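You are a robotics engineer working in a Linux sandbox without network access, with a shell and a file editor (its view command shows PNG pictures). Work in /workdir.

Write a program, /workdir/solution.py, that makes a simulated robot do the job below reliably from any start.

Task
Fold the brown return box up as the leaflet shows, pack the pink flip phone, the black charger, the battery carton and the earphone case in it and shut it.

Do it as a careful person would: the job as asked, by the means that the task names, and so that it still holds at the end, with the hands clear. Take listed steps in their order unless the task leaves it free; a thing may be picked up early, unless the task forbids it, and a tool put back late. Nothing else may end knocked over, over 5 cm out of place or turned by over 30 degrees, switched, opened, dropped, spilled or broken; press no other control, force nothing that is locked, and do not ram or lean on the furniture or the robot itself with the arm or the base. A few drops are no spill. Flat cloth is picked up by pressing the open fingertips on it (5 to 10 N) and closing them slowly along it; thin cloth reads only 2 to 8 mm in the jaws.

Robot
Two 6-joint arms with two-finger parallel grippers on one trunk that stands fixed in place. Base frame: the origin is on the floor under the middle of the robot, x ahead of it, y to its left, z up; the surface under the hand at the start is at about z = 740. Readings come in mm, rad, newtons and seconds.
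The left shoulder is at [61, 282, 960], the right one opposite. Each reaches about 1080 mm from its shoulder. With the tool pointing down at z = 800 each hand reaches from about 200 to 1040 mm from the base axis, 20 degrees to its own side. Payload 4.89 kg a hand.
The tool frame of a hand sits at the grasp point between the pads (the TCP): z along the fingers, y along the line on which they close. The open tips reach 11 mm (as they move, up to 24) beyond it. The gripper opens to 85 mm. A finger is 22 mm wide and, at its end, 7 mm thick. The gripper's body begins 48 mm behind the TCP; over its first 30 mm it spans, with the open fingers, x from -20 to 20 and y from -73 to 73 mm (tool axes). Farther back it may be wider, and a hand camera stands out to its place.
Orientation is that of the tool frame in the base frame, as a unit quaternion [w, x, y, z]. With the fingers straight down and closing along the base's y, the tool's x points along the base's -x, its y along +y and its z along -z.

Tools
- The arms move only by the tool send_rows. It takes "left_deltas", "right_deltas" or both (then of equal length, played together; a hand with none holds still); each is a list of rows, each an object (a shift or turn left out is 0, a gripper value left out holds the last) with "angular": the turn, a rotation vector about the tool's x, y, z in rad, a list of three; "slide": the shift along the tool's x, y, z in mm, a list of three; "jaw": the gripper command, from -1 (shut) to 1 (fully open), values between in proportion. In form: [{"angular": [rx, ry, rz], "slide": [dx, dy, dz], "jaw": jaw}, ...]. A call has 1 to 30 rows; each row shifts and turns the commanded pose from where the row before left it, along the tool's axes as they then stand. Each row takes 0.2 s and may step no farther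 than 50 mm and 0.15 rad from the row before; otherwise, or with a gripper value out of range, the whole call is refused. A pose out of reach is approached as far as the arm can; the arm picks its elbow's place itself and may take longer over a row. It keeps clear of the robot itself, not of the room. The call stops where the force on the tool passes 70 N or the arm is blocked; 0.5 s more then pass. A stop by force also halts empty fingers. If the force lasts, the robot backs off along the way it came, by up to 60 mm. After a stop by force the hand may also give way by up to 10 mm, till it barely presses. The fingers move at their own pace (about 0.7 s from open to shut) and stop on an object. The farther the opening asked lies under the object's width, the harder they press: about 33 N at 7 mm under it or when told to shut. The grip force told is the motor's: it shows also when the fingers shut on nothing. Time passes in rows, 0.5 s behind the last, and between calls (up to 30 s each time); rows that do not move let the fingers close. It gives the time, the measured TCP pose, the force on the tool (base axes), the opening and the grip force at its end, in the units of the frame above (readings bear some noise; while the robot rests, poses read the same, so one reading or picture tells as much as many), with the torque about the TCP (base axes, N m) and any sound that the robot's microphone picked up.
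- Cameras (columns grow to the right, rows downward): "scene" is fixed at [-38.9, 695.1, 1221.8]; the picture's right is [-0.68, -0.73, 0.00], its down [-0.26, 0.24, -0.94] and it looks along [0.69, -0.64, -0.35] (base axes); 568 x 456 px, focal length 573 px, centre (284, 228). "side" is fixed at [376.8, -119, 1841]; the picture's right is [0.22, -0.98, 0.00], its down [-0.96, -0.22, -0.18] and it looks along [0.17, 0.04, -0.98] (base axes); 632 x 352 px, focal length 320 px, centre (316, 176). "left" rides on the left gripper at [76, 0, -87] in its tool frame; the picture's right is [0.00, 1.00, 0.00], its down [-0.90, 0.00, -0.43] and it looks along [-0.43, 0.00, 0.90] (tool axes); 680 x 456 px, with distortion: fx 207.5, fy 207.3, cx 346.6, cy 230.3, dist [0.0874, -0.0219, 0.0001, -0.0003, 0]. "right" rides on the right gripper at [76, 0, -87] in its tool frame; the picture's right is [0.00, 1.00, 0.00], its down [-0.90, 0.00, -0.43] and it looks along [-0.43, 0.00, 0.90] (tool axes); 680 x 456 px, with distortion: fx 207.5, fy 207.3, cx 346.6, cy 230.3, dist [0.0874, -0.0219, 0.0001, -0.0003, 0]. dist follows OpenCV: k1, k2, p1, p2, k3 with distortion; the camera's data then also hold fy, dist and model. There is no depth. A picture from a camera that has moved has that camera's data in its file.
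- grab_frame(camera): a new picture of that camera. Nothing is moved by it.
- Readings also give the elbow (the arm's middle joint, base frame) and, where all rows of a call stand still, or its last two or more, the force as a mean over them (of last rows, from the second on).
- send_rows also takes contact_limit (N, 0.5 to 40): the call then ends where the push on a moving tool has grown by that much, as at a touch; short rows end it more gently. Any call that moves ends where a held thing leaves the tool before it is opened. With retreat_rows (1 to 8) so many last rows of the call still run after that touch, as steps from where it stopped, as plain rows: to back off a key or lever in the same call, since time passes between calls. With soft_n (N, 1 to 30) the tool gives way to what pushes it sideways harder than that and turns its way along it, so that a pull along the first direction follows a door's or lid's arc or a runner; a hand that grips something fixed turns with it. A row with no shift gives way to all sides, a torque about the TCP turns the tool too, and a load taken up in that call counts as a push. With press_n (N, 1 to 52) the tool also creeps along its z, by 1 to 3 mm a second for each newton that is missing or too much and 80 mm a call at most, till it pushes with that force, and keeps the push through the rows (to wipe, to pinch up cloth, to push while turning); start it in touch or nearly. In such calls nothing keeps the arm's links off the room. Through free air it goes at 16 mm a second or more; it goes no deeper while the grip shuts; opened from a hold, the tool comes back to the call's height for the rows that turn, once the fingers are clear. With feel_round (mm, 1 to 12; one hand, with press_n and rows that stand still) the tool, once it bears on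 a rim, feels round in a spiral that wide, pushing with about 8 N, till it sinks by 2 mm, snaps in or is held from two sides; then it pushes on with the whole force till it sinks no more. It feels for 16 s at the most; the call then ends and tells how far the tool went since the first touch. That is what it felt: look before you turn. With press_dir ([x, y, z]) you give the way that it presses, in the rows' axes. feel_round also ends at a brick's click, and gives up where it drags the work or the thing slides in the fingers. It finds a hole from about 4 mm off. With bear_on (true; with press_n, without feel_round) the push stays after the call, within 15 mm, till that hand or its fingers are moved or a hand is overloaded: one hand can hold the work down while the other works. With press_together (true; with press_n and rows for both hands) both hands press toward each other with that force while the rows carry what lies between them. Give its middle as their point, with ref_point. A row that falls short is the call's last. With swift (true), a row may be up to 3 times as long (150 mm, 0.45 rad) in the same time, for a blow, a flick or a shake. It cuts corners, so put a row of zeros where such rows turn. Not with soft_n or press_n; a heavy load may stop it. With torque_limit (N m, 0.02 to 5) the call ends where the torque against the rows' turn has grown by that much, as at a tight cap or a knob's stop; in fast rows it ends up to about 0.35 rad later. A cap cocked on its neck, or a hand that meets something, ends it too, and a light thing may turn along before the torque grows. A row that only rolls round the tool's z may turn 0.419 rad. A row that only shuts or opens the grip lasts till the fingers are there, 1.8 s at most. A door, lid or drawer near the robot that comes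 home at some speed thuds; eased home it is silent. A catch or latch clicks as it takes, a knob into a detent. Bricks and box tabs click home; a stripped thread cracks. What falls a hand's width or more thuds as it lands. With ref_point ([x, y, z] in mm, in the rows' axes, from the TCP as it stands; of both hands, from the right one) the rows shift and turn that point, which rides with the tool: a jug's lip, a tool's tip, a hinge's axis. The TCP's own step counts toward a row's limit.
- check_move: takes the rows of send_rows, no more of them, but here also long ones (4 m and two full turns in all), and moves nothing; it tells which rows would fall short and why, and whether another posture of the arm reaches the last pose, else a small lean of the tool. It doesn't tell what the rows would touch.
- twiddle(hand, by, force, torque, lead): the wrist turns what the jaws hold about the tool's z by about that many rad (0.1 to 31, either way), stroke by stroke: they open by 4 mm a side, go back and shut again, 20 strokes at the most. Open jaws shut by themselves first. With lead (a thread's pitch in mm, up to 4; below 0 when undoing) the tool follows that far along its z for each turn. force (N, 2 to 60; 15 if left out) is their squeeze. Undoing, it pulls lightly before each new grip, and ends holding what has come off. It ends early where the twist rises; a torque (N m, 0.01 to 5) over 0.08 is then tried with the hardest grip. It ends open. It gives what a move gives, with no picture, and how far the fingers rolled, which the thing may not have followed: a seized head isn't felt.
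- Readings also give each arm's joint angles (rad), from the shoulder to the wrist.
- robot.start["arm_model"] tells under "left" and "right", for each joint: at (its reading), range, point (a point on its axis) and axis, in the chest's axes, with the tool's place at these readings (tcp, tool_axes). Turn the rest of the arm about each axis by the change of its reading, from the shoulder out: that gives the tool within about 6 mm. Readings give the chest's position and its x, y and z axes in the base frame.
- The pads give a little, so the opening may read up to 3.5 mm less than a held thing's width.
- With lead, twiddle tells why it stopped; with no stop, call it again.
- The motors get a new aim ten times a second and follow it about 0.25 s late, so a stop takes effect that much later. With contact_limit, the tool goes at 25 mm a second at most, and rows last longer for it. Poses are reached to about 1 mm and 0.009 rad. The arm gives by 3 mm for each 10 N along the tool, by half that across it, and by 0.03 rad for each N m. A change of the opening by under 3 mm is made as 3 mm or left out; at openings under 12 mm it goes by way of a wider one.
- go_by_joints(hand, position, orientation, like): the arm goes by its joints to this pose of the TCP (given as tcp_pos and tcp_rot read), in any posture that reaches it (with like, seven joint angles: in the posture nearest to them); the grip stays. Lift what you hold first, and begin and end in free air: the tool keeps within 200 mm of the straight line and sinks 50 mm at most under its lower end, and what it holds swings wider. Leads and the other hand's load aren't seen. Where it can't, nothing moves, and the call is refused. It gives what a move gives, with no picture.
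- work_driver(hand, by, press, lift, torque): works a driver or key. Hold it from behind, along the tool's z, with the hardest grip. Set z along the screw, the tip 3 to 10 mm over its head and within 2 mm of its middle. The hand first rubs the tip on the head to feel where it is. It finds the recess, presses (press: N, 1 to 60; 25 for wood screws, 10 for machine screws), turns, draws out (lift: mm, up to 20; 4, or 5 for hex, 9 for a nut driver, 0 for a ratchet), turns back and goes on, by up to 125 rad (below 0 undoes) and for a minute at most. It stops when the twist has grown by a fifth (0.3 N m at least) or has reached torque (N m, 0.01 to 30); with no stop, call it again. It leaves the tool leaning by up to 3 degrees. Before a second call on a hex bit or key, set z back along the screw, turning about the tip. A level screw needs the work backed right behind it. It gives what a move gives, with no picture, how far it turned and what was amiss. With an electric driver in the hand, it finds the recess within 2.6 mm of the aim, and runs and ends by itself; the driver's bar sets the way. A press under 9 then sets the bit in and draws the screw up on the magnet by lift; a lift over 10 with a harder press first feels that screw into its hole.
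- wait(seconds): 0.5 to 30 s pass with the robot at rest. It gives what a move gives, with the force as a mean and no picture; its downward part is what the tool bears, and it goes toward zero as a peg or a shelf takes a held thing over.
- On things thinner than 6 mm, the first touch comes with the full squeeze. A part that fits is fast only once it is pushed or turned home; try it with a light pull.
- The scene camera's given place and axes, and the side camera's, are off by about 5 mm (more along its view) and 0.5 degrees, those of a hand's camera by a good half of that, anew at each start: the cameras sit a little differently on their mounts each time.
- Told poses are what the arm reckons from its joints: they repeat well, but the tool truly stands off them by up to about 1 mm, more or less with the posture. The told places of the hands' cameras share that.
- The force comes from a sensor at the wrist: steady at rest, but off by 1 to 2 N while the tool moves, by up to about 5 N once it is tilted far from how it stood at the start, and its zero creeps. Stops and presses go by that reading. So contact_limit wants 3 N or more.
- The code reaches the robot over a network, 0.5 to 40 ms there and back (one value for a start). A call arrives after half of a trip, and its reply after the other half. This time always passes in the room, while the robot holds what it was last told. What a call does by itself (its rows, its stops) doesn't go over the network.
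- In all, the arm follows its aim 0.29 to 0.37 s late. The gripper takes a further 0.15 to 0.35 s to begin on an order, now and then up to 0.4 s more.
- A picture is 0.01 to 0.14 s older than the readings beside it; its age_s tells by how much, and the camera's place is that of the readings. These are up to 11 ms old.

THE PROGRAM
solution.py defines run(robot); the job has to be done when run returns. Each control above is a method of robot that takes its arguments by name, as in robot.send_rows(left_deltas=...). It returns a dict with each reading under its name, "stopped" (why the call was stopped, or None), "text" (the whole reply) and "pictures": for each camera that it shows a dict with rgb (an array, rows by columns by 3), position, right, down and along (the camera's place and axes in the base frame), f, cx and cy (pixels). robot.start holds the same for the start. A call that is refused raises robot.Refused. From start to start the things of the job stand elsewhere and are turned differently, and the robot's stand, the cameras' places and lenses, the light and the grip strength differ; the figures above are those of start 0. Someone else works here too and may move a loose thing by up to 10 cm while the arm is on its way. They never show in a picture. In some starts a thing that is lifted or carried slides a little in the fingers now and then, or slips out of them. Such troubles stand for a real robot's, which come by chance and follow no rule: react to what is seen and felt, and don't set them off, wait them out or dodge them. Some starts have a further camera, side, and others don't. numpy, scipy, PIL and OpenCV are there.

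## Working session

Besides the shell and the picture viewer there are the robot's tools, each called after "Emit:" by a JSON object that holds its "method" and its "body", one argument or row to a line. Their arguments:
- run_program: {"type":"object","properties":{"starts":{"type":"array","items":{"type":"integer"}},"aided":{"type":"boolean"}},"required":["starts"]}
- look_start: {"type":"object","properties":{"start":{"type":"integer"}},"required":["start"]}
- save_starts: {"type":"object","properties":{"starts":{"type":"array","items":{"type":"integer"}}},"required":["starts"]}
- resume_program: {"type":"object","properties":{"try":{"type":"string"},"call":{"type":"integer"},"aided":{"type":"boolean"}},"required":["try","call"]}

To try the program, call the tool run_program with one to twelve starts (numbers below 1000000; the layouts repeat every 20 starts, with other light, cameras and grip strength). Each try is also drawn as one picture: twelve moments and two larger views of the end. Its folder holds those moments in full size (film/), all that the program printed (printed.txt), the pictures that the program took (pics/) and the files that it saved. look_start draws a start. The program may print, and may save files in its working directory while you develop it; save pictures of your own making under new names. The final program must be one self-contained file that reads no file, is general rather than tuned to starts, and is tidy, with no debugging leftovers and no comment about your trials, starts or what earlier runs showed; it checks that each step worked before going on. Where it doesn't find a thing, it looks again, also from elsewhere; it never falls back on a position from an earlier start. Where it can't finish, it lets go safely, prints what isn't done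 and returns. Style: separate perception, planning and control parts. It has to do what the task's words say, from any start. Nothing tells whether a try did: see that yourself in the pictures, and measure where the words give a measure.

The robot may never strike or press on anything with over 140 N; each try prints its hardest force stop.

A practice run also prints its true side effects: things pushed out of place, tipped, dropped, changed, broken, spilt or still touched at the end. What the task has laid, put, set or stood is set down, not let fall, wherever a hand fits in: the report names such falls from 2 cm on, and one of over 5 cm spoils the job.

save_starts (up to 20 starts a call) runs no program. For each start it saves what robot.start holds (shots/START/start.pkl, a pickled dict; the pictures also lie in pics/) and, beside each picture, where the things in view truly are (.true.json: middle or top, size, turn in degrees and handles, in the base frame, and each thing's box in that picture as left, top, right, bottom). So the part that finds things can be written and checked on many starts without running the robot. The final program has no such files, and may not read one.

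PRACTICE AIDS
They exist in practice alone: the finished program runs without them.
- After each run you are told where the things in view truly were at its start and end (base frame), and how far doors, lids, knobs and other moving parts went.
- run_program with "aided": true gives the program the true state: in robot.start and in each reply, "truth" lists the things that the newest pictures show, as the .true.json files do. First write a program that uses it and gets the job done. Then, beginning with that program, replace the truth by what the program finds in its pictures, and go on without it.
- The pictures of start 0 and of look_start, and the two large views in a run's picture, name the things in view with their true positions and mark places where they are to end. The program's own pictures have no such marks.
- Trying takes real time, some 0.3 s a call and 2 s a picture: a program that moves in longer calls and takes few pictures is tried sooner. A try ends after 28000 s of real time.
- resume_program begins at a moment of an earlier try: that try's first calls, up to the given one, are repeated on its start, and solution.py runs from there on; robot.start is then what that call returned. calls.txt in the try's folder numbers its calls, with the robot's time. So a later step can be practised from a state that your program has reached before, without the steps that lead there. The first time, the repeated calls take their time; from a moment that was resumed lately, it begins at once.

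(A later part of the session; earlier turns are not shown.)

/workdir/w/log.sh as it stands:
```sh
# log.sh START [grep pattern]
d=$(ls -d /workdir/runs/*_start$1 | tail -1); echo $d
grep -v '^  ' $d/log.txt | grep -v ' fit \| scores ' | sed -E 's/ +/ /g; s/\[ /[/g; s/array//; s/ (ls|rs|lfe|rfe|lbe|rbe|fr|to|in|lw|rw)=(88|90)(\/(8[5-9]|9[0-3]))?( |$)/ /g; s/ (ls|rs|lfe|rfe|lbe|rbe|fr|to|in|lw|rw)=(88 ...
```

Emit:
{"method": "run_program", "body": {
  "starts": [1,3,6,7,10,14,16,18],
  "aided": true
}}

```text
start 1: the program ran to its end; ended at 723 s after 447 calls; force stops 0; side effects: none; picture: runs/033_start1/film.png
truly, at the start (base frame, mm): brown return box middle [549.0, 109.0, 741.0], turned -122.0 degrees; pink flip phone middle [424.0, 374.0, 749.0], turned 105.0 degrees; brown return box inside top [551.0, 108.0, 743.0], turned -122.0 degrees; black charger middle [706.0, 249.0, 751.0], turned 33.0 degrees; battery carton middle [513.0, -171.0, 748.0], turned 10.0 degrees; earphone case middle [651.0, -158.0, 750.0], turned 99.0 degrees; brown return box right back ear middle [564.0, -34.0, 741.0], turned to 0.0 degrees (shut 90.0, open 0.0); brown return box right lid wing middle [642.0, -71.0, 741.0], turned to 0.0 degrees (shut 90.0, open 0.0); brown return box right side middle [489.0, 13.0, 741.0], turned to 0.0 degrees (shut 90.0, open 0.0); brown return box back wall middle [624.0, 62.0, 741.0], turned to -0.0 degrees (shut 90.0, open 0.0); brown return box lid middle [694.0, 18.0, 741.0], turned to -0.0 degrees (shut 90.0, open 0.0); brown return box left front ear middle [532.0, 252.0, 741.0], turned to -0.0 degrees (shut 90.0, open 0.0); brown return box left side middle [609.0, 205.0, 741.0], turned to 0.0 degrees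 (shut 90.0, open 0.0); brown return box right front ear middle [413.0, 61.0, 741.0], turned to -0.0 degrees (shut 90.0, open 0.0); brown return box lid flap middle [761.0, -24.0, 741.0], turned to 0.0 degrees (shut 90.0, open 0.0); brown return box left back ear middle [683.0, 158.0, 741.0], turned to 0.0 degrees (shut 90.0, open 0.0)
truly, at the end (base frame, mm): brown return box middle [458.0, 94.0, 741.0], turned -91.0 degrees; pink flip phone middle [441.0, 124.0, 752.0], turned -1.0 degrees; brown return box inside top [459.0, 94.0, 743.0], turned -91.0 degrees; black charger middle [436.0, 44.0, 754.0], turned -1.0 degrees; battery carton middle [489.0, 131.0, 751.0], turned -1.0 degrees; earphone case middle [483.0, 52.0, 753.0], turned 68.0 degrees; ferrite rod middle [534.0, -585.0, 754.0], turned -90.0 degrees; square speaker middle [661.0, -579.0, 777.0], turned -90.0 degrees; brown return box left side middle [459.0, 185.0, 763.0], turned to 89.9 degrees (shut 90.0, open 0.0); brown return box left lid wing middle [465.0, 181.0, 765.0], turned to 89.4 degrees (shut 90.0, open 0.0); brown return box left back ear middle [522.0, 160.0, 763.0], turned to 89.4 degrees (shut 90.0, open 0.0); amplifier board middle [654.0, -663.0, 783.0], turned -90.0 degrees; radio parts board middle [570.0, -677.0, 757.0], turned -90.0 degrees; brown return box left front ear middle [395.0, 159.0, 763.0], turned to 89.5 degrees (shut 90.0, open 0.0); blue charging lead middle [606.0, 685.0, 742.0]; brown return box lid middle [465.0, 94.0, 781.0], turned to 95.8 degrees (shut 90.0, open 0.0)
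truly, parts that move: brown return box right back ear turns from 90 (shut) to 0 (open) degrees: 0 at the start, -53.6 to 168.8 on the way, 89.3 at the end; brown return box right lid wing turns from 90 (shut) to 0 (open) degrees: 0 at the start, 0 to 154.2 on the way, 88.7 at the end; brown return box right side turns from 90 (shut) to 0 (open) degrees: 0 at the start, 0 to 153.3 on the way, 89.9 at the end; brown return box back wall turns from 90 (shut) to 0 (open) degrees: -0 at the start, -0.3 to 90.6 on the way, 87.2 at the end; brown return box lid turns from 90 (shut) to 0 (open) degrees: -0 at the start, -1.8 to 95.8 on the way, 95.8 at the end; brown return box left front ear turns from 90 (shut) to 0 (open) degrees: -0 at the start, -59.6 to 169.1 on the way, 89.5 at the end; brown return box left side turns from 90 (shut) to 0 (open) degrees: 0 at the start, 0 to 155 on the way, 89.9 at the end; brown return box right front ear turns from 90 (shut) to 0 (open) degrees: -0 at the start, -53.7 to 169.3 on the way, 89.5 at the end
The box is folded, packed and shut.
447 calls 724 s

start 3: the program ran to its end; ended at 830 s after 490 calls; force stops 0; side effects: none; picture: runs/033_start3/film.png
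truly, at the start (base frame, mm): brown return box middle [593.0, -94.0, 741.0], turned -78.0 degrees; pink flip phone middle [503.0, 123.0, 749.0], turned 143.0 degrees; brown return box inside top [594.0, -94.0, 743.0], turned -78.0 degrees; black charger middle [689.0, 174.0, 751.0], turned 68.0 degrees; battery carton middle [494.0, -314.0, 748.0], turned -57.0 degrees; earphone case middle [646.0, -293.0, 750.0], turned -115.0 degrees; brown return box right front ear middle [527.0, -223.0, 741.0], turned to -0.0 degrees (shut 90.0, open 0.0); brown return box right side middle [615.0, -205.0, 741.0], turned to 0.0 degrees (shut 90.0, open 0.0); brown return box left back ear middle [656.0, 34.0, 741.0], turned to 0.0 degrees (shut 90.0, open 0.0); brown return box left side middle [570.0, 17.0, 741.0], turned to 0.0 degrees (shut 90.0, open 0.0); brown return box left lid wing middle [743.0, 42.0, 741.0], turned to 0.0 degrees (shut 90.0, open 0.0); brown return box inner wall middle [458.0, -121.0, 741.0], turned to 0.0 degrees (shut 90.0, open 0.0); brown return box wall top middle [482.0, -117.0, 741.0], turned to -0.0 degrees (shut 90.0, open 0.0); brown return box front wall middle [506.0, -112.0, 741.0], turned to -0.0 degrees (shut 90.0, open 0.0); brown return box right back ear middle [701.0, -187.0, 741.0], turned to 0.0 degrees (shut 90.0, open 0.0); brown return box left front ear middle [482.0, -1.0, 741.0], turned to -0.0 degrees (shut 90.0, open 0.0)
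truly, at the end (base frame, mm): brown return box middle [557.0, -68.0, 741.0], turned -92.0 degrees; pink flip phone middle [540.0, -37.0, 752.0], turned -2.0 degrees; brown return box inside top [558.0, -68.0, 743.0], turned -92.0 degrees; black charger middle [534.0, -115.0, 754.0], turned -2.0 degrees; battery carton middle [588.0, -32.0, 751.0], turned -2.0 degrees; earphone case middle [580.0, -112.0, 753.0], turned -132.0 degrees; blue charging lead middle [706.0, 486.0, 742.0]; brown return box right side middle [553.0, -160.0, 763.0], turned to 89.6 degrees (shut 90.0, open 0.0); brown return box right lid wing middle [559.0, -155.0, 766.0], turned to 89.3 degrees (shut 90.0, open 0.0); yellow charging lead middle [706.0, 595.0, 742.0]; brown return box right front ear middle [491.0, -130.0, 763.0], turned to 89.5 degrees (shut 90.0, open 0.0); brown return box right back ear middle [618.0, -138.0, 763.0], turned to 89.3 degrees (shut 90.0, open 0.0); blue pin plug middle [800.0, 459.0, 744.0], turned -90.0 degrees; blue wide plug middle [796.0, 511.0, 744.0], turned -90.0 degrees; brown return box wall top middle [493.0, -66.0, 785.0], turned to 90.5 degrees (shut 90.0, open 0.0); brown return box lid middle [564.0, -68.0, 782.0], turned to 95.4 degrees (shut 90.0, open 0.0)
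truly, parts that move: brown return box right front ear turns from 90 (shut) to 0 (open) degrees: -0 at the start, -49.4 to 169.3 on the way, 89.5 at the end; brown return box right side turns from 90 (shut) to 0 (open) degrees: 0 at the start, 0 to 151.8 on the way, 89.6 at the end; brown return box left back ear turns from 90 (shut) to 0 (open) degrees: 0 at the start, -53.1 to 167.9 on the way, 89.3 at the end; brown return box left side turns from 90 (shut) to 0 (open) degrees: 0 at the start, 0 to 152.8 on the way, 89.6 at the end; brown return box left lid wing turns from 90 (shut) to 0 (open) degrees: 0 at the start, 0 to 156.3 on the way, 89.5 at the end; brown return box inner wall turns from 90 (shut) to 0 (open) degrees: 0 at the start, -0.9 to 109 on the way, 88.5 at the end; brown return box wall top turns from 90 (shut) to 0 (open) degrees: -0 at the start, -0.4 to 98.5 on the way, 90.5 at the end; brown return box front wall turns from 90 (shut) to 0 (open) degrees: -0 at the start, -0 to 90.7 on the way, 89.3 at the end
The box is folded, packed and shut.
490 calls 830 s

start 6: the program ran to its end; ended at 680 s after 413 calls; force stops 0; side effects: none; picture: runs/033_start6/film.png
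truly, at the start (base frame, mm): brown return box middle [645.0, -116.0, 741.0], turned -99.0 degrees; pink flip phone middle [612.0, 159.0, 749.0], turned 157.0 degrees; brown return box inside top [647.0, -116.0, 743.0], turned -99.0 degrees; black charger middle [772.0, 90.0, 751.0], turned -33.0 degrees; battery carton middle [680.0, -430.0, 748.0], turned 76.0 degrees; earphone case middle [506.0, -365.0, 750.0], turned -121.0 degrees; brown return box right back ear middle [714.0, -241.0, 741.0], turned to 0.0 degrees (shut 90.0, open 0.0); brown return box right side middle [628.0, -227.0, 741.0], turned to 0.0 degrees (shut 90.0, open 0.0); brown return box left front ear middle [574.0, 10.0, 741.0], turned to -0.0 degrees (shut 90.0, open 0.0); brown return box right lid wing middle [801.0, -245.0, 741.0], turned to 0.0 degrees (shut 90.0, open 0.0); brown return box left side middle [663.0, -4.0, 741.0], turned to 0.0 degrees (shut 90.0, open 0.0); brown return box right front ear middle [538.0, -213.0, 741.0], turned to -0.0 degrees (shut 90.0, open 0.0); brown return box inner wall middle [510.0, -94.0, 741.0], turned to 0.0 degrees (shut 90.0, open 0.0); brown return box wall top middle [534.0, -98.0, 741.0], turned to -0.0 degrees (shut 90.0, open 0.0); brown return box front wall middle [558.0, -102.0, 741.0], turned to -0.0 degrees (shut 90.0, open 0.0); brown return box back wall middle [733.0, -129.0, 741.0], turned to -0.0 degrees (shut 90.0, open 0.0)
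truly, at the end (base frame, mm): brown return box middle [554.0, -69.0, 741.0], turned -92.0 degrees; pink flip phone middle [538.0, -36.0, 752.0], turned 177.0 degrees; brown return box inside top [555.0, -69.0, 743.0], turned -92.0 degrees; black charger middle [531.0, -118.0, 754.0], turned 177.0 degrees; battery carton middle [587.0, -34.0, 751.0], turned -2.0 degrees; earphone case middle [578.0, -111.0, 753.0], turned -139.0 degrees; blue charging lead middle [706.0, 485.0, 742.0]; brown return box right side middle [550.0, -160.0, 763.0], turned to 89.6 degrees (shut 90.0, open 0.0); brown return box right lid wing middle [555.0, -156.0, 766.0], turned to 88.3 degrees (shut 90.0, open 0.0); yellow charging lead middle [706.0, 595.0, 742.0]; brown return box right front ear middle [488.0, -130.0, 763.0], turned to 89.5 degrees (shut 90.0, open 0.0); brown return box right back ear middle [614.0, -138.0, 763.0], turned to 89.4 degrees (shut 90.0, open 0.0); blue pin plug middle [800.0, 459.0, 744.0], turned -90.0 degrees; blue wide plug middle [796.0, 511.0, 744.0], turned -90.0 degrees; brown return box wall top middle [490.0, -66.0, 785.0], turned to 89.2 degrees (shut 90.0, open 0.0); brown return box lid middle [561.0, -69.0, 782.0], turned to 95.2 degrees (shut 90.0, open 0.0)
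truly, parts that move: brown return box right back ear turns from 90 (shut) to 0 (open) degrees: 0 at the start, -50.1 to 169.2 on the way, 89.4 at the end; brown return box right side turns from 90 (shut) to 0 (open) degrees: 0 at the start, 0 to 151.9 on the way, 89.6 at the end; brown return box left front ear turns from 90 (shut) to 0 (open) degrees: -0 at the start, -59.4 to 169.2 on the way, 89.5 at the end; brown return box right lid wing turns from 90 (shut) to 0 (open) degrees: 0 at the start, 0 to 154.6 on the way, 88.3 at the end; brown return box left side turns from 90 (shut) to 0 (open) degrees: 0 at the start, 0 to 154.6 on the way, 89.8 at the end; brown return box right front ear turns from 90 (shut) to 0 (open) degrees: -0 at the start, -50.1 to 169.6 on the way, 89.5 at the end; brown return box inner wall turns from 90 (shut) to 0 (open) degrees: 0 at the start, -0.1 to 109.1 on the way, 89.8 at the end; brown return box wall top turns from 90 (shut) to 0 (open) degrees: -0 at the start, -0 to 98.5 on the way, 89.2 at the end
The box is folded, packed and shut.
413 calls 680 s

start 7: the program ran to its end; ended at 651 s after 401 calls; force stops 0; side effects: none; picture: runs/033_start7/film.png
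truly, at the start (base frame, mm): brown return box middle [483.0, 20.0, 741.0], turned -103.0 degrees; pink flip phone middle [528.0, 239.0, 749.0], turned -12.0 degrees; brown return box inside top [484.0, 20.0, 743.0], turned -103.0 degrees; black charger middle [731.0, 281.0, 751.0], turned 31.0 degrees; battery carton middle [540.0, -180.0, 748.0], turned -65.0 degrees; earphone case middle [557.0, -273.0, 750.0], turned 143.0 degrees; brown return box left side middle [509.0, 131.0, 741.0], turned to 0.0 degrees (shut 90.0, open 0.0); brown return box left front ear middle [421.0, 151.0, 741.0], turned to -0.0 degrees (shut 90.0, open 0.0); brown return box left back ear middle [594.0, 110.0, 741.0], turned to 0.0 degrees (shut 90.0, open 0.0); brown return box left lid wing middle [676.0, 81.0, 741.0], turned to 0.0 degrees (shut 90.0, open 0.0); brown return box front wall middle [397.0, 41.0, 741.0], turned to -0.0 degrees (shut 90.0, open 0.0); brown return box right lid wing middle [629.0, -119.0, 741.0], turned to 0.0 degrees (shut 90.0, open 0.0); brown return box back wall middle [569.0, 0.0, 741.0], turned to -0.0 degrees (shut 90.0, open 0.0); brown return box wall top middle [373.0, 46.0, 741.0], turned to -0.0 degrees (shut 90.0, open 0.0); brown return box inner wall middle [349.0, 52.0, 741.0], turned to -0.0 degrees (shut 90.0, open 0.0); brown return box right back ear middle [542.0, -109.0, 741.0], turned to 0.0 degrees (shut 90.0, open 0.0)
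truly, at the end (base frame, mm): brown return box middle [452.0, 21.0, 741.0], turned -92.0 degrees; pink flip phone middle [436.0, 53.0, 752.0], turned -2.0 degrees; brown return box inside top [454.0, 21.0, 743.0], turned -92.0 degrees; black charger middle [429.0, -30.0, 754.0], turned -1.0 degrees; battery carton middle [483.0, 59.0, 751.0], turned 178.0 degrees; earphone case middle [478.0, -22.0, 753.0], turned 127.0 degrees; ferrite rod middle [534.0, -635.0, 754.0], turned -90.0 degrees; square speaker middle [661.0, -629.0, 777.0], turned -90.0 degrees; blue charging lead middle [606.0, 636.0, 742.0]; blue pin plug middle [700.0, 609.0, 744.0], turned -90.0 degrees; brown return box left side middle [455.0, 113.0, 763.0], turned to 89.8 degrees (shut 90.0, open 0.0); amplifier board middle [655.0, -713.0, 783.0], turned -90.0 degrees; brown return box left lid wing middle [460.0, 109.0, 766.0], turned to 89.3 degrees (shut 90.0, open 0.0); radio parts board middle [570.0, -727.0, 757.0], turned -90.0 degrees; blue wide plug middle [696.0, 661.0, 744.0], turned -90.0 degrees; brown return box left back ear middle [518.0, 87.0, 763.0], turned to 89.3 degrees (shut 90.0, open 0.0)
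truly, parts that move: brown return box left side turns from 90 (shut) to 0 (open) degrees: 0 at the start, 0 to 154 on the way, 89.8 at the end; brown return box left front ear turns from 90 (shut) to 0 (open) degrees: -0 at the start, -56.7 to 168.6 on the way, 89.5 at the end; brown return box left back ear turns from 90 (shut) to 0 (open) degrees: 0 at the start, -56.7 to 168.4 on the way, 89.3 at the end; brown return box left lid wing turns from 90 (shut) to 0 (open) degrees: 0 at the start, 0 to 155.8 on the way, 89.3 at the end; brown return box front wall turns from 90 (shut) to 0 (open) degrees: -0 at the start, -0 to 90.7 on the way, 89.3 at the end; brown return box right lid wing turns from 90 (shut) to 0 (open) degrees: 0 at the start, 0 to 154.7 on the way, 88.5 at the end; brown return box back wall turns from 90 (shut) to 0 (open) degrees: -0 at the start, -0.3 to 90.6 on the way, 87.2 at the end; brown return box wall top turns from 90 (shut) to 0 (open) degrees: -0 at the start, -0.2 to 97.9 on the way, 93 at the end
The box is folded, packed and shut.
401 calls 651 s

start 10: the program ran to its end; ended at 747 s after 455 calls; force stops 0; side effects: none; picture: runs/033_start10/film.png
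truly, at the start (base frame, mm): brown return box middle [665.0, -103.0, 741.0], turned -113.0 degrees; pink flip phone middle [802.0, 153.0, 749.0], turned -56.0 degrees; brown return box inside top [666.0, -103.0, 743.0], turned -113.0 degrees; black charger middle [607.0, 115.0, 751.0], turned 163.0 degrees; battery carton middle [469.0, -249.0, 748.0], turned 173.0 degrees; earphone case middle [579.0, -288.0, 750.0], turned 46.0 degrees; brown return box right back ear middle [702.0, -241.0, 741.0], turned to 0.0 degrees (shut 90.0, open 0.0); brown return box right side middle [621.0, -207.0, 741.0], turned to 0.0 degrees (shut 90.0, open 0.0); brown return box right lid wing middle [785.0, -265.0, 741.0], turned to 0.0 degrees (shut 90.0, open 0.0); brown return box right front ear middle [538.0, -172.0, 741.0], turned to -0.0 degrees (shut 90.0, open 0.0); brown return box back wall middle [746.0, -137.0, 741.0], turned to -0.0 degrees (shut 90.0, open 0.0); brown return box lid middle [823.0, -169.0, 741.0], turned to -0.0 degrees (shut 90.0, open 0.0); brown return box left front ear middle [625.0, 36.0, 741.0], turned to -0.0 degrees (shut 90.0, open 0.0); brown return box lid flap middle [895.0, -199.0, 741.0], turned to 0.0 degrees (shut 90.0, open 0.0); brown return box front wall middle [583.0, -69.0, 741.0], turned to -0.0 degrees (shut 90.0, open 0.0); brown return box inner wall middle [538.0, -50.0, 741.0], turned to 0.0 degrees (shut 90.0, open 0.0)
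truly, at the end (base frame, mm): brown return box middle [558.0, -69.0, 741.0], turned -92.0 degrees; pink flip phone middle [541.0, -36.0, 752.0], turned 178.0 degrees; brown return box inside top [559.0, -69.0, 743.0], turned -92.0 degrees; black charger middle [534.0, -118.0, 754.0], turned 178.0 degrees; battery carton middle [589.0, -32.0, 751.0], turned 178.0 degrees; earphone case middle [581.0, -112.0, 753.0], turned 29.0 degrees; blue charging lead middle [706.0, 536.0, 742.0]; brown return box right side middle [555.0, -161.0, 763.0], turned to 89.9 degrees (shut 90.0, open 0.0); brown return box right front ear middle [492.0, -132.0, 763.0], turned to 89.5 degrees (shut 90.0, open 0.0); brown return box right lid wing middle [705.0, -161.0, 811.0], turned to 90.0 degrees (shut 90.0, open 0.0); brown return box right back ear middle [618.0, -139.0, 763.0], turned to 90.9 degrees (shut 90.0, open 0.0); yellow charging lead middle [706.0, 645.0, 742.0]; blue pin plug middle [800.0, 509.0, 744.0], turned -90.0 degrees; ferrite rod middle [634.0, -735.0, 754.0], turned -90.0 degrees; brown return box wall top middle [494.0, -67.0, 785.0], turned to 89.1 degrees (shut 90.0, open 0.0); blue wide plug middle [796.0, 561.0, 744.0], turned -90.0 degrees
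truly, parts that move: brown return box right back ear turns from 90 (shut) to 0 (open) degrees: 0 at the start, -53.8 to 168.8 on the way, 90.9 at the end; brown return box right side turns from 90 (shut) to 0 (open) degrees: 0 at the start, 0 to 153.4 on the way, 89.9 at the end; brown return box right lid wing turns from 90 (shut) to 0 (open) degrees: 0 at the start, 0 to 155.5 on the way, 90 at the end; brown return box right front ear turns from 90 (shut) to 0 (open) degrees: -0 at the start, -53.9 to 169.5 on the way, 89.5 at the end; brown return box back wall turns from 90 (shut) to 0 (open) degrees: -0 at the start, -0.1 to 40.5 on the way, 32.2 at the end; brown return box lid turns from 90 (shut) to 0 (open) degrees: -0 at the start, -1.8 to 14.3 on the way, -1.7 at the end; brown return box left front ear turns from 90 (shut) to 0 (open) degrees: -0 at the start, -58.3 to 170.5 on the way, 89.5 at the end; brown return box lid flap turns from 90 (shut) to 0 (open) degrees: 0 at the start, 0 to 3.9 on the way, 3.7 at the end
Not done: shut the lid
455 calls 747 s

start 14: the program ran to its end; ended at 836 s after 489 calls; force stops 0; side effects: none; picture: runs/033_start14/film.png
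truly, at the start (base frame, mm): brown return box middle [597.0, 68.0, 741.0], turned 127.0 degrees; pink flip phone middle [603.0, 283.0, 749.0], turned -178.0 degrees; brown return box inside top [596.0, 67.0, 743.0], turned 127.0 degrees; black charger middle [830.0, 92.0, 751.0], turned 113.0 degrees; battery carton middle [618.0, -201.0, 748.0], turned 89.0 degrees; earphone case middle [858.0, -187.0, 750.0], turned -17.0 degrees; brown return box right front ear middle [602.0, 213.0, 741.0], turned to -0.0 degrees (shut 90.0, open 0.0); brown return box right side middle [530.0, 159.0, 741.0], turned to 0.0 degrees (shut 90.0, open 0.0); brown return box front wall middle [668.0, 121.0, 741.0], turned to -0.0 degrees (shut 90.0, open 0.0); brown return box wall top middle [688.0, 136.0, 741.0], turned to -0.0 degrees (shut 90.0, open 0.0); brown return box inner wall middle [708.0, 151.0, 741.0], turned to -0.0 degrees (shut 90.0, open 0.0); brown return box right back ear middle [460.0, 107.0, 741.0], turned to 0.0 degrees (shut 90.0, open 0.0); brown return box back wall middle [527.0, 16.0, 741.0], turned to -0.0 degrees (shut 90.0, open 0.0); brown return box left lid wing middle [519.0, -118.0, 741.0], turned to 0.0 degrees (shut 90.0, open 0.0); brown return box right lid wing middle [396.0, 47.0, 741.0], turned to 0.0 degrees (shut 90.0, open 0.0); brown return box left back ear middle [595.0, -74.0, 741.0], turned to 0.0 degrees (shut 90.0, open 0.0)
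truly, at the end (base frame, mm): brown return box middle [552.0, 66.0, 741.0], turned -92.0 degrees; pink flip phone middle [536.0, 95.0, 752.0], turned 178.0 degrees; brown return box inside top [553.0, 66.0, 743.0], turned -92.0 degrees; black charger middle [528.0, 17.0, 754.0], turned -2.0 degrees; battery carton middle [582.0, 103.0, 751.0], turned -2.0 degrees; earphone case middle [576.0, 22.0, 753.0], turned -48.0 degrees; brown return box left side middle [555.0, 157.0, 763.0], turned to 89.5 degrees (shut 90.0, open 0.0); brown return box left lid wing middle [560.0, 153.0, 766.0], turned to 89.0 degrees (shut 90.0, open 0.0); blue charging lead middle [706.0, 585.0, 742.0]; brown return box left front ear middle [490.0, 133.0, 763.0], turned to 89.5 degrees (shut 90.0, open 0.0); ferrite rod middle [634.0, -685.0, 754.0], turned -90.0 degrees; brown return box left back ear middle [617.0, 131.0, 763.0], turned to 89.3 degrees (shut 90.0, open 0.0); brown return box wall top middle [488.0, 68.0, 784.0], turned to 91.9 degrees (shut 90.0, open 0.0); blue pin plug middle [800.0, 559.0, 744.0], turned -90.0 degrees; brown return box lid middle [559.0, 66.0, 782.0], turned to 94.8 degrees (shut 90.0, open 0.0); brown return box front wall middle [485.0, 68.0, 763.0], turned to 89.3 degrees (shut 90.0, open 0.0)
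truly, parts that move: brown return box right front ear turns from 90 (shut) to 0 (open) degrees: -0 at the start, -50.3 to 169.7 on the way, 89.5 at the end; brown return box right side turns from 90 (shut) to 0 (open) degrees: 0 at the start, 0 to 152.3 on the way, 89.5 at the end; brown return box front wall turns from 90 (shut) to 0 (open) degrees: -0 at the start, -0 to 90.7 on the way, 89.3 at the end; brown return box wall top turns from 90 (shut) to 0 (open) degrees: -0 at the start, -0.2 to 98.5 on the way, 91.9 at the end; brown return box inner wall turns from 90 (shut) to 0 (open) degrees: -0 at the start, -0.7 to 102.5 on the way, 87.2 at the end; brown return box right back ear turns from 90 (shut) to 0 (open) degrees: 0 at the start, -50.3 to 169 on the way, 89.3 at the end; brown return box back wall turns from 90 (shut) to 0 (open) degrees: -0 at the start, -0.1 to 90.6 on the way, 87.2 at the end; brown return box left lid wing turns from 90 (shut) to 0 (open) degrees: 0 at the start, 0 to 154.1 on the way, 89 at the end
The box is folded, packed and shut.
489 calls 836 s

start 16: the program ran to its end; ended at 64 s after 61 calls; force stops 0; side effects: none; picture: runs/033_start16/film.png
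truly, at the start (base frame, mm): brown return box middle [612.0, 42.0, 741.0], turned -145.0 degrees; pink flip phone middle [463.0, 335.0, 749.0], turned -178.0 degrees; brown return box inside top [613.0, 41.0, 743.0], turned -145.0 degrees; black charger middle [632.0, 309.0, 751.0], turned -10.0 degrees; battery carton middle [420.0, -152.0, 748.0], turned 139.0 degrees; earphone case middle [528.0, -170.0, 750.0], turned -76.0 degrees; brown return box right back ear middle [570.0, -94.0, 741.0], turned to 0.0 degrees (shut 90.0, open 0.0); brown return box right lid wing middle [628.0, -159.0, 741.0], turned to 0.0 degrees (shut 90.0, open 0.0); brown return box right side middle [519.0, -23.0, 741.0], turned to 0.0 degrees (shut 90.0, open 0.0); brown return box lid middle [710.0, -98.0, 741.0], turned to -0.0 degrees (shut 90.0, open 0.0); brown return box back wall middle [663.0, -30.0, 741.0], turned to -0.0 degrees (shut 90.0, open 0.0); brown return box lid flap middle [756.0, -162.0, 741.0], turned to 0.0 degrees (shut 90.0, open 0.0); brown return box inner wall middle [533.0, 155.0, 741.0], turned to 0.0 degrees (shut 90.0, open 0.0); brown return box right front ear middle [468.0, 51.0, 741.0], turned to -0.0 degrees (shut 90.0, open 0.0); brown return box left front ear middle [652.0, 181.0, 741.0], turned to -0.0 degrees (shut 90.0, open 0.0); brown return box wall top middle [547.0, 135.0, 741.0], turned to -0.0 degrees (shut 90.0, open 0.0)
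truly, at the end (base frame, mm): brown return box middle [612.0, 42.0, 741.0], turned -145.0 degrees; pink flip phone middle [463.0, 335.0, 749.0], turned -178.0 degrees; brown return box inside top [613.0, 41.0, 743.0], turned -145.0 degrees; black charger middle [632.0, 309.0, 751.0], turned -10.0 degrees; battery carton middle [420.0, -152.0, 748.0], turned 139.0 degrees; earphone case middle [528.0, -170.0, 750.0], turned -76.0 degrees; ferrite rod middle [584.0, -635.0, 754.0], turned -90.0 degrees; blue charging lead middle [656.0, 635.0, 742.0]; square speaker middle [711.0, -629.0, 777.0], turned -90.0 degrees; brown return box inner wall middle [533.0, 155.0, 741.0], turned to 0.0 degrees (shut 90.0, open 0.0); brown return box left front ear middle [652.0, 181.0, 741.0], turned to -0.0 degrees (shut 90.0, open 0.0); brown return box wall top middle [547.0, 135.0, 741.0], turned to -0.0 degrees (shut 90.0, open 0.0); brown return box right lid wing middle [628.0, -159.0, 741.0], turned to 0.0 degrees (shut 90.0, open 0.0); blue pin plug middle [750.0, 609.0, 744.0], turned -90.0 degrees; radio parts board middle [620.0, -727.0, 757.0], turned -90.0 degrees; brown return box front wall middle [561.0, 115.0, 741.0], turned to -0.0 degrees (shut 90.0, open 0.0)
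truly, parts that move: brown return box right back ear turns from 90 (shut) to 0 (open) degrees: 0 at the start, 0 to 0 on the way, 0 at the end; brown return box right lid wing turns from 90 (shut) to 0 (open) degrees: 0 at the start, 0 to 0 on the way, 0 at the end; brown return box right side turns from 90 (shut) to 0 (open) degrees: 0 at the start, 0 to 0 on the way, 0 at the end; brown return box lid turns from 90 (shut) to 0 (open) degrees: -0 at the start, -0 to -0 on the way, -0 at the end; brown return box back wall turns from 90 (shut) to 0 (open) degrees: -0 at the start, -0 to -0 on the way, -0 at the end; brown return box lid flap turns from 90 (shut) to 0 (open) degrees: 0 at the start, 0 to 0 on the way, 0 at the end; brown return box inner wall turns from 90 (shut) to 0 (open) degrees: 0 at the start, 0 to 0 on the way, 0 at the end; brown return box right front ear turns from 90 (shut) to 0 (open) degrees: -0 at the start, -0 to -0 on the way, -0 at the end
Not done: finding the box and the things
61 calls 64 s

start 18: the program ran to its end; ended at 678 s after 429 calls; force stops 0; side effects: none; picture: runs/033_start18/film.png
truly, at the start (base frame, mm): brown return box middle [497.0, -150.0, 741.0], turned -74.0 degrees; pink flip phone middle [432.0, 180.0, 749.0], turned -72.0 degrees; brown return box inside top [498.0, -149.0, 743.0], turned -74.0 degrees; black charger middle [562.0, 163.0, 751.0], turned 78.0 degrees; battery carton middle [675.0, -352.0, 748.0], turned -161.0 degrees; earphone case middle [512.0, -347.0, 750.0], turned 100.0 degrees; brown return box right side middle [528.0, -258.0, 741.0], turned to 0.0 degrees (shut 90.0, open 0.0); brown return box right front ear middle [442.0, -283.0, 741.0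], turned to -0.0 degrees (shut 90.0, open 0.0); brown return box right back ear middle [612.0, -233.0, 741.0], turned to 0.0 degrees (shut 90.0, open 0.0); brown return box front wall middle [412.0, -174.0, 741.0], turned to -0.0 degrees (shut 90.0, open 0.0); brown return box wall top middle [388.0, -181.0, 741.0], turned to -0.0 degrees (shut 90.0, open 0.0); brown return box back wall middle [581.0, -125.0, 741.0], turned to -0.0 degrees (shut 90.0, open 0.0); brown return box inner wall middle [365.0, -188.0, 741.0], turned to 0.0 degrees (shut 90.0, open 0.0); brown return box right lid wing middle [692.0, -200.0, 741.0], turned to 0.0 degrees (shut 90.0, open 0.0); brown return box lid middle [661.0, -101.0, 741.0], turned to -0.0 degrees (shut 90.0, open 0.0); brown return box left lid wing middle [635.0, -2.0, 741.0], turned to 0.0 degrees (shut 90.0, open 0.0)
truly, at the end (base frame, mm): brown return box middle [456.0, -68.0, 741.0], turned -91.0 degrees; pink flip phone middle [438.0, -36.0, 752.0], turned 179.0 degrees; brown return box inside top [458.0, -68.0, 743.0], turned -91.0 degrees; black charger middle [433.0, -116.0, 754.0], turned -1.0 degrees; battery carton middle [485.0, -32.0, 751.0], turned 179.0 degrees; earphone case middle [481.0, -112.0, 753.0], turned 84.0 degrees; blue charging lead middle [606.0, 485.0, 742.0]; yellow charging lead middle [606.0, 595.0, 742.0]; blue pin plug middle [700.0, 459.0, 744.0], turned -90.0 degrees; blue wide plug middle [696.0, 511.0, 744.0], turned -90.0 degrees; brown return box right lid wing middle [605.0, -158.0, 811.0], turned to 89.7 degrees (shut 90.0, open 0.0); brown return box right side middle [454.0, -160.0, 763.0], turned to 89.8 degrees (shut 90.0, open 0.0); yellow pin plug middle [700.0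, 569.0, 744.0], turned -90.0 degrees; brown return box right back ear middle [518.0, -137.0, 763.0], turned to 90.5 degrees (shut 90.0, open 0.0); yellow wide plug middle [696.0, 621.0, 744.0], turned -90.0 degrees; brown return box right front ear middle [391.0, -131.0, 763.0], turned to 89.5 degrees (shut 90.0, open 0.0)
truly, parts that move: brown return box right side turns from 90 (shut) to 0 (open) degrees: 0 at the start, 0 to 152 on the way, 89.8 at the end; brown return box right front ear turns from 90 (shut) to 0 (open) degrees: -0 at the start, -49.7 to 168.9 on the way, 89.5 at the end; brown return box right back ear turns from 90 (shut) to 0 (open) degrees: 0 at the start, -49.6 to 168.6 on the way, 90.5 at the end; brown return box front wall turns from 90 (shut) to 0 (open) degrees: -0 at the start, -0 to 90.7 on the way, 89.3 at the end; brown return box wall top turns from 90 (shut) to 0 (open) degrees: -0 at the start, -0.2 to 98.2 on the way, 88.9 at the end; brown return box back wall turns from 90 (shut) to 0 (open) degrees: -0 at the start, -0.1 to 40.3 on the way, 32.1 at the end; brown return box inner wall turns from 90 (shut) to 0 (open) degrees: 0 at the start, -0.7 to 109 on the way, 90.2 at the end; brown return box right lid wing turns from 90 (shut) to 0 (open) degrees: 0 at the start, 0 to 155.5 on the way, 89.7 at the end
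Not done: shut the lid
429 calls 678 s
```

```bash
cd /workdir; bash w/log.sh 16; for s in 10 18; do bash w/log.sh $s | sed -n '/== raise the flap/,$p' | grep -v 'inhand\|grip\| down '; done
```

```text
/workdir/runs/033_start16
[0 0s] == find the box and the things
[15 15s] find_everything [612.2 43.2 -145. ] ('err', ([0.2, 1.2, -0. ]))
[15 15s] !! find the box and the things: the pink flip phone is not in sight
[30 29s] find_everything [612.1 43.1 -145. ] ('err', ([0.1, 1.1, 0. ]))
[30 29s] !! find the box and the things: the pink flip phone is not in sight
[45 45s] find_everything [612.2 43.2 -145. ] ('err', ([0.2, 1.2, 0. ]))
[45 45s] !! find the box and the things: the pink flip phone is not in sight
[60 60s] find_everything [612.1 43.2 -145. ] ('err', ([0.1, 1.2, 0. ]))
[60 60s] !! find the box and the things: the pink flip phone is not in sight
[61 64s] !! Not done: finding the box and the things
[268 441s] == raise the flap
[274 452s] confirm_box [560.7 -70.2 -89.8] ('err', ([-0.3, -0.2, 0.2])) ls=88/90 rs=88/90 
[277 457s] edge -0.8 [1.4 14.4 0.4]
[285 477s] inspect [556.8 -67.6 -90.9] ('err', ([-2.2, -0.6, 0.1])) fl=45/2 lw=90/90 rw=90/90
[285 477s] == raise the back wall
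[291 483s] confirm_box [558.2 -67. -91.1] ('err', ([-0.8, 0. , -0.1])) fl=45/2 lw=90/90 rw=90/90
[308 516s] inspect [556.5 -68.7 -92.3] ('err', ([-1.5, 0.3, -0.3])) ba=41/40 li=1/-0 fl=45/2 lw=90/90 rw=90/90
[308 516s] == pack the pink flip phone
[328 549s] inspect [556.8 -69.2 -92.1] ('err', ([-1.2, -0.2, -0.1])) ba=41/40 li=1/-0 fl=45/2 lw=90/90 rw=90/90
[328 549s] == pack the black charger
[347 582s] inspect [556.3 -69. -92.1] ('err', ([-0.7, 0. , -0.1])) ba=41/40 li=1/-0 fl=45/2 lw=90/90 rw=90/90
[347 582s] == pack the battery carton
[366 612s] inspect [556.2 -69.1 -92.2] ('err', ([-0.8, -0.1, -0.2])) ba=41/40 li=1/-0 fl=45/2 lw=90/90 rw=90/90
[366 612s] == pack the earphone case
[385 641s] inspect [556.5 -69.6 -92.3] ('err', ([-0.5, -0.6, -0.3])) ba=41/40 li=1/-0 fl=45/2 lw=90/90 rw=90/90
[385 641s] == shut the lid
[391 650s] confirm_box [557.3 -69.5 -92. ] ('err', ([0.3, -0.5, -0. ])) ba=41/40 li=1/-0 fl=45/2 lw=90/90 rw=90/90
[393 653s] !! shut the lid: the right hand met something on its way down
[398 659s] inspect [556.6 -69.6 -92.2] ('err', ([-1.4, -0.6, -0.2])) ba=41/40 li=1/-0 fl=45/4 lw=90/90 rw=90/90
[404 668s] confirm_box [557.5 -69. -92.1] ('err', ([-0.5, -0. , -0.1])) ba=41/40 li=1/-0 fl=45/4 lw=90/90 rw=90/90
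[406 671s] !! shut the lid: the right hand met something on its way down
[411 677s] inspect [556.7 -69.8 -92.2] ('err', ([-1.3, -0.8, -0.2])) ba=41/40 li=1/-0 fl=45/4 lw=90/90 rw=90/90
[417 686s] confirm_box [557.7 -69.1 -92. ] ('err', ([-0.3, -0.1, -0. ])) ba=41/40 li=1/-0 fl=45/4 lw=90/90 rw=90/90
[419 689s] !! shut the lid: the right hand met something on its way down
[424 695s] inspect [556.4 -69.7 -92.1] ('err', ([-1.6, -0.7, -0.1])) ba=41/40 li=1/-1 fl=45/4 lw=90/90 rw=90/90
[430 704s] confirm_box [557.4 -69.2 -92.2] ('err', ([-0.6, -0.2, -0.2])) ba=41/40 li=1/-1 fl=45/4 lw=90/90 rw=90/90
[446 730s] press 6 [0.8 0.1 -0.3]
[447 731s] press 3 [0.1 0.3 0.6]
[448 732s] press 0 [-0.2 0.8 0.1]
[449 732s] press -2 [-0.4 1.2 -0.3]
[454 744s] inspect [556.8 -69.8 -92.1] ('err', ([-1.2, -0.8, -0.1])) ba=41/32 li=1/-2 fl=45/4 lw=90/90 rw=90/90
[454 744s] !! shut the lid: the pictures do not show it done
[455 747s] !! Not done: shut the lid
[241 377s] == raise the flap
[247 387s] confirm_box [458. -68.5 -90. ] ('err', ([0. , 0.5, -0. ])) ls=88/90 rs=88/90 
[250 392s] edge -0.4 [1.4 14.1 0.4]
[258 410s] inspect [455.4 -67.7 -90.5] ('err', ([-1.6, -0.7, 0.5])) fl=45/3 lw=90/90 rw=90/90
[258 410s] == raise the back wall
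[264 416s] confirm_box [455.8 -67.1 -90.6] ('err', ([-1.2, -0.1, 0.4])) fl=45/3 lw=90/90 rw=90/90
[282 450s] inspect [454.2 -68.5 -91.3] ('err', ([-1.8, -0.5, -0.3])) ba=41/40 li=1/-0 fl=45/3 lw=90/90 rw=90/90
[282 450s] == pack the pink flip phone
[301 481s] inspect [454.2 -68.5 -91.3] ('err', ([-1.8, -0.5, -0.3])) ba=41/40 li=1/-0 fl=45/3 lw=90/90 rw=90/90
[301 481s] == pack the black charger
[320 513s] inspect [454.1 -68.3 -91.3] ('err', ([-1.9, -0.3, -0.3])) ba=41/40 li=1/-0 fl=45/3 lw=90/90 rw=90/90
[320 513s] == pack the battery carton
[339 544s] inspect [454.5 -68.6 -91.3] ('err', ([-1.5, -0.6, -0.3])) ba=41/40 li=1/-0 fl=45/3 lw=90/90 rw=90/90
[339 544s] == pack the earphone case
[358 574s] inspect [454.6 -68.3 -91.2] ('err', ([-1.4, -0.3, -0.2])) ba=41/40 li=1/-0 fl=45/3 lw=90/90 rw=90/90
[358 574s] == shut the lid
[364 582s] confirm_box [455. -68.1 -91.2] ('err', ([-1. , -0.1, -0.2])) ba=41/40 li=1/-0 fl=45/3 lw=90/90 rw=90/90
[366 584s] !! shut the lid: the right hand met something on its way down
[371 591s] inspect [454.9 -68.5 -91.3] ('err', ([-1.1, -0.5, -0.3])) ba=41/40 li=1/-0 fl=45/4 lw=90/90 rw=90/90
[377 600s] confirm_box [455. -67.8 -91.2] ('err', ([-1. , 0.2, -0.2])) ba=41/40 li=1/-0 fl=45/4 lw=90/90 rw=90/90
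[379 602s] !! shut the lid: the right hand met something on its way down
[384 608s] inspect [454.6 -68.8 -91.3] ('err', ([-1.4, -0.8, -0.3])) ba=41/40 li=1/-0 fl=45/4 lw=90/90 rw=90/90
[390 617s] confirm_box [454.8 -68. -91.2] ('err', ([-1.2, 0. , -0.2])) ba=41/40 li=1/-0 fl=45/4 lw=90/90 rw=90/90
[392 620s] !! shut the lid: the right hand met something on its way down
[397 626s] inspect [455.1 -69. -91.1] ('err', ([-0.9, -1. , -0.1])) ba=41/40 li=1/-1 fl=45/4 lw=90/90 rw=90/90
[403 635s] confirm_box [455. -68.1 -91.1] ('err', ([-1. , -0.1, -0.1])) ba=41/40 li=1/-1 fl=45/4 lw=90/90 rw=90/90
[420 661s] press 6 [-0.1 0.6 -0.1]
[421 662s] press 3 [0.4 0. 0.3]
[422 663s] press 0 [-0.1 0.4 0. ]
[423 664s] press -2 [0.1 0.3 0. ]
[428 675s] inspect [455. -69.1 -91.1] ('err', ([-1. , -1.1, -0.1])) ba=41/32 li=1/-2 fl=45/4 lw=90/90 rw=90/90
[428 675s] !! shut the lid: the pictures do not show it done
[429 678s] !! Not done: shut the lid
```

```bash
cd /workdir && for s in 1 3 6 7 14 10 18; do bash w/log.sh $s '!!|resync|inhand|down |roll' | sed -E 's/\[([0-9]+) [0-9]+s\]/\1/; s/(pink flip|black|battery|earphone) //' | tr '\n' ';' ; echo; done
```

```text
/workdir/runs/033_start1;15 !! find the box and the things: the phone is not in sight;30 !! find the box and the things: the phone is not in sight;57 down charger 0.8 [-0.3 -0.3 1. ];209 roll gap 5.6;209 !! stand up and lock the front wall: the inner wall does not lie against the front wall;245 roll gap 9.2;350 inhand None;353 down phone 1.1 [0.1 -0.1 0.6];369 inhand None;372 down charger 0.9 [0.3 -0.3 0.5];388 inhand [-1.7 -0.7 0.5];391 down carton 1.5 [-0.6 -0.4 1.2];407 inhand [1.2 -0.2 30.9];410 down case 0.8 [-0.3 -0.1 0.7];447 !! The box is folded, packed and shut.;
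/workdir/runs/033_start3;34 down phone -1.4 [1. 0.3 1.4];188 roll gap 9.1;220 !! raise the left wing: the pictures do not show it done;267 !! raise the right wing: the pictures do not show it done;292 !! raise the right wing: the pictures do not show it done;317 !! raise the right wing: the pictures do not show it done;393 inhand None;396 down phone 0.3 [0.3 0. 0.9];412 inhand None;415 down charger 2.0 [1.2 -1.1 1.5];431 inhand [-1.5 -1.3 359.9];434 down carton 0.4 [0. 0.7 0.4];450 inhand [-0.5 0.9 17. ];453 down case 0.1 [-0.1 0.6 0.5];490 !! The box is folded, packed and shut.;
/workdir/runs/033_start6;27 down charger 0.1 [0. -0.2 0.5];182 roll gap 9.4;214 !! raise the left wing: the pictures do not show it done;312 inhand [0.3 0.4 -0.7];315 down phone 0.8 [-0.3 -0.3 0. ];332 inhand None;335 down charger -0.1 [-0.4 -0.6 0.2];352 inhand [0.2 -0.6 0.3];355 down carton 1.6 [1. 0.2 0.9];371 inhand [2.5 0.1 17.4];374 down case -0.3 [0.9 -0.2 1. ];413 !! The box is folded, packed and shut.;
/workdir/runs/033_start7;27 down phone -0.5 [0.1 -0.6 -0.3];77 down carton 0.6 [-0.2 0.1 1.1];196 roll gap 9.1;301 inhand [1.2 2.2 0.4];304 down phone 0.6 [-0.1 0.1 -0.6];321 inhand None;324 down charger 1.7 [0.5 0.4 -0.2];341 inhand [-1.9 -40.8 180.2];344 down carton 0.4 [-0.4 0.2 0.4];360 inhand [0.3 -1.6 16.6];363 down case -0.4 [-0.6 0.4 0.6];401 !! The box is folded, packed and shut.;
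/workdir/runs/033_start14;27 down phone -0.7 [0.2 -0.4 0.8];53 down charger 0.4 [0.4 0. 0.8];70 down carton 0.3 [0. -0.9 0.4];97 !! raise the right side: the pictures do not show it done;251 roll gap 9.2;283 !! raise the left wing: the pictures do not show it done;294 resync left 2.6 0.002 1.0;389 inhand [1. -3.6 -0.6];392 down phone 0.6 [0.8 -0.6 1.2];409 inhand None;412 down charger 0.7 [1.2 -0.3 0.3];429 inhand [-0.9 -0.4 -359.5];432 down carton 0.7 [-0.1 -0.1 0.6];448 inhand [2.7 -0.6 -327.9];451 down case -0.1 [-0.4 -0.5 0.7];489 !! The box is folded, packed and shut.;
/workdir/runs/033_start10;27 down charger -1.0 [0.1 0.5 0.9];44 down carton 0.1 [0.7 1. 0.3];61 down case -0.6 [-0.1 0.6 0.6];213 roll gap 9.2;231 resync left 2.6 0.005 0.6;320 inhand [-2.2 1.4 -0.6];323 down phone 0.8 [0.4 -0.3 -0.1];339 inhand None;342 down charger 1.1 [0.5 0.3 -0.4];358 inhand [0.6 1.1 359.8];361 down carton 1.0 [0. 0.3 0.2];377 inhand [1.3 0.6 17.2];380 down case 0.7 [-0.6 0.3 0.2];393 !! shut the lid: the right hand met something on its way down;406 !! shut the lid: the right hand met something on its way down;419 !! shut the lid: the right hand met something on its way down;454 !! shut the lid: the pictures do not show it done;455 !! Not done: shut the lid;
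/workdir/runs/033_start18;162 roll gap 9.1;216 !! raise the right wing: the pictures do not show it done;293 inhand [-1.9 -0.1 0.3];296 down phone 0.6 [0.8 0.2 1.3];312 inhand None;315 down charger 1.6 [0.8 0.2 1.2];331 inhand [27.4 -33. 269.8];334 down carton 3.7 [0.4 0.4 1.2];350 inhand None;353 down case 1.7 [0.7 -0.1 0.4];366 !! shut the lid: the right hand met something on its way down;379 !! shut the lid: the right hand met something on its way down;392 !! shut the lid: the right hand met something on its way down;428 !! shut the lid: the pictures do not show it done;429 !! Not done: shut the lid;
```

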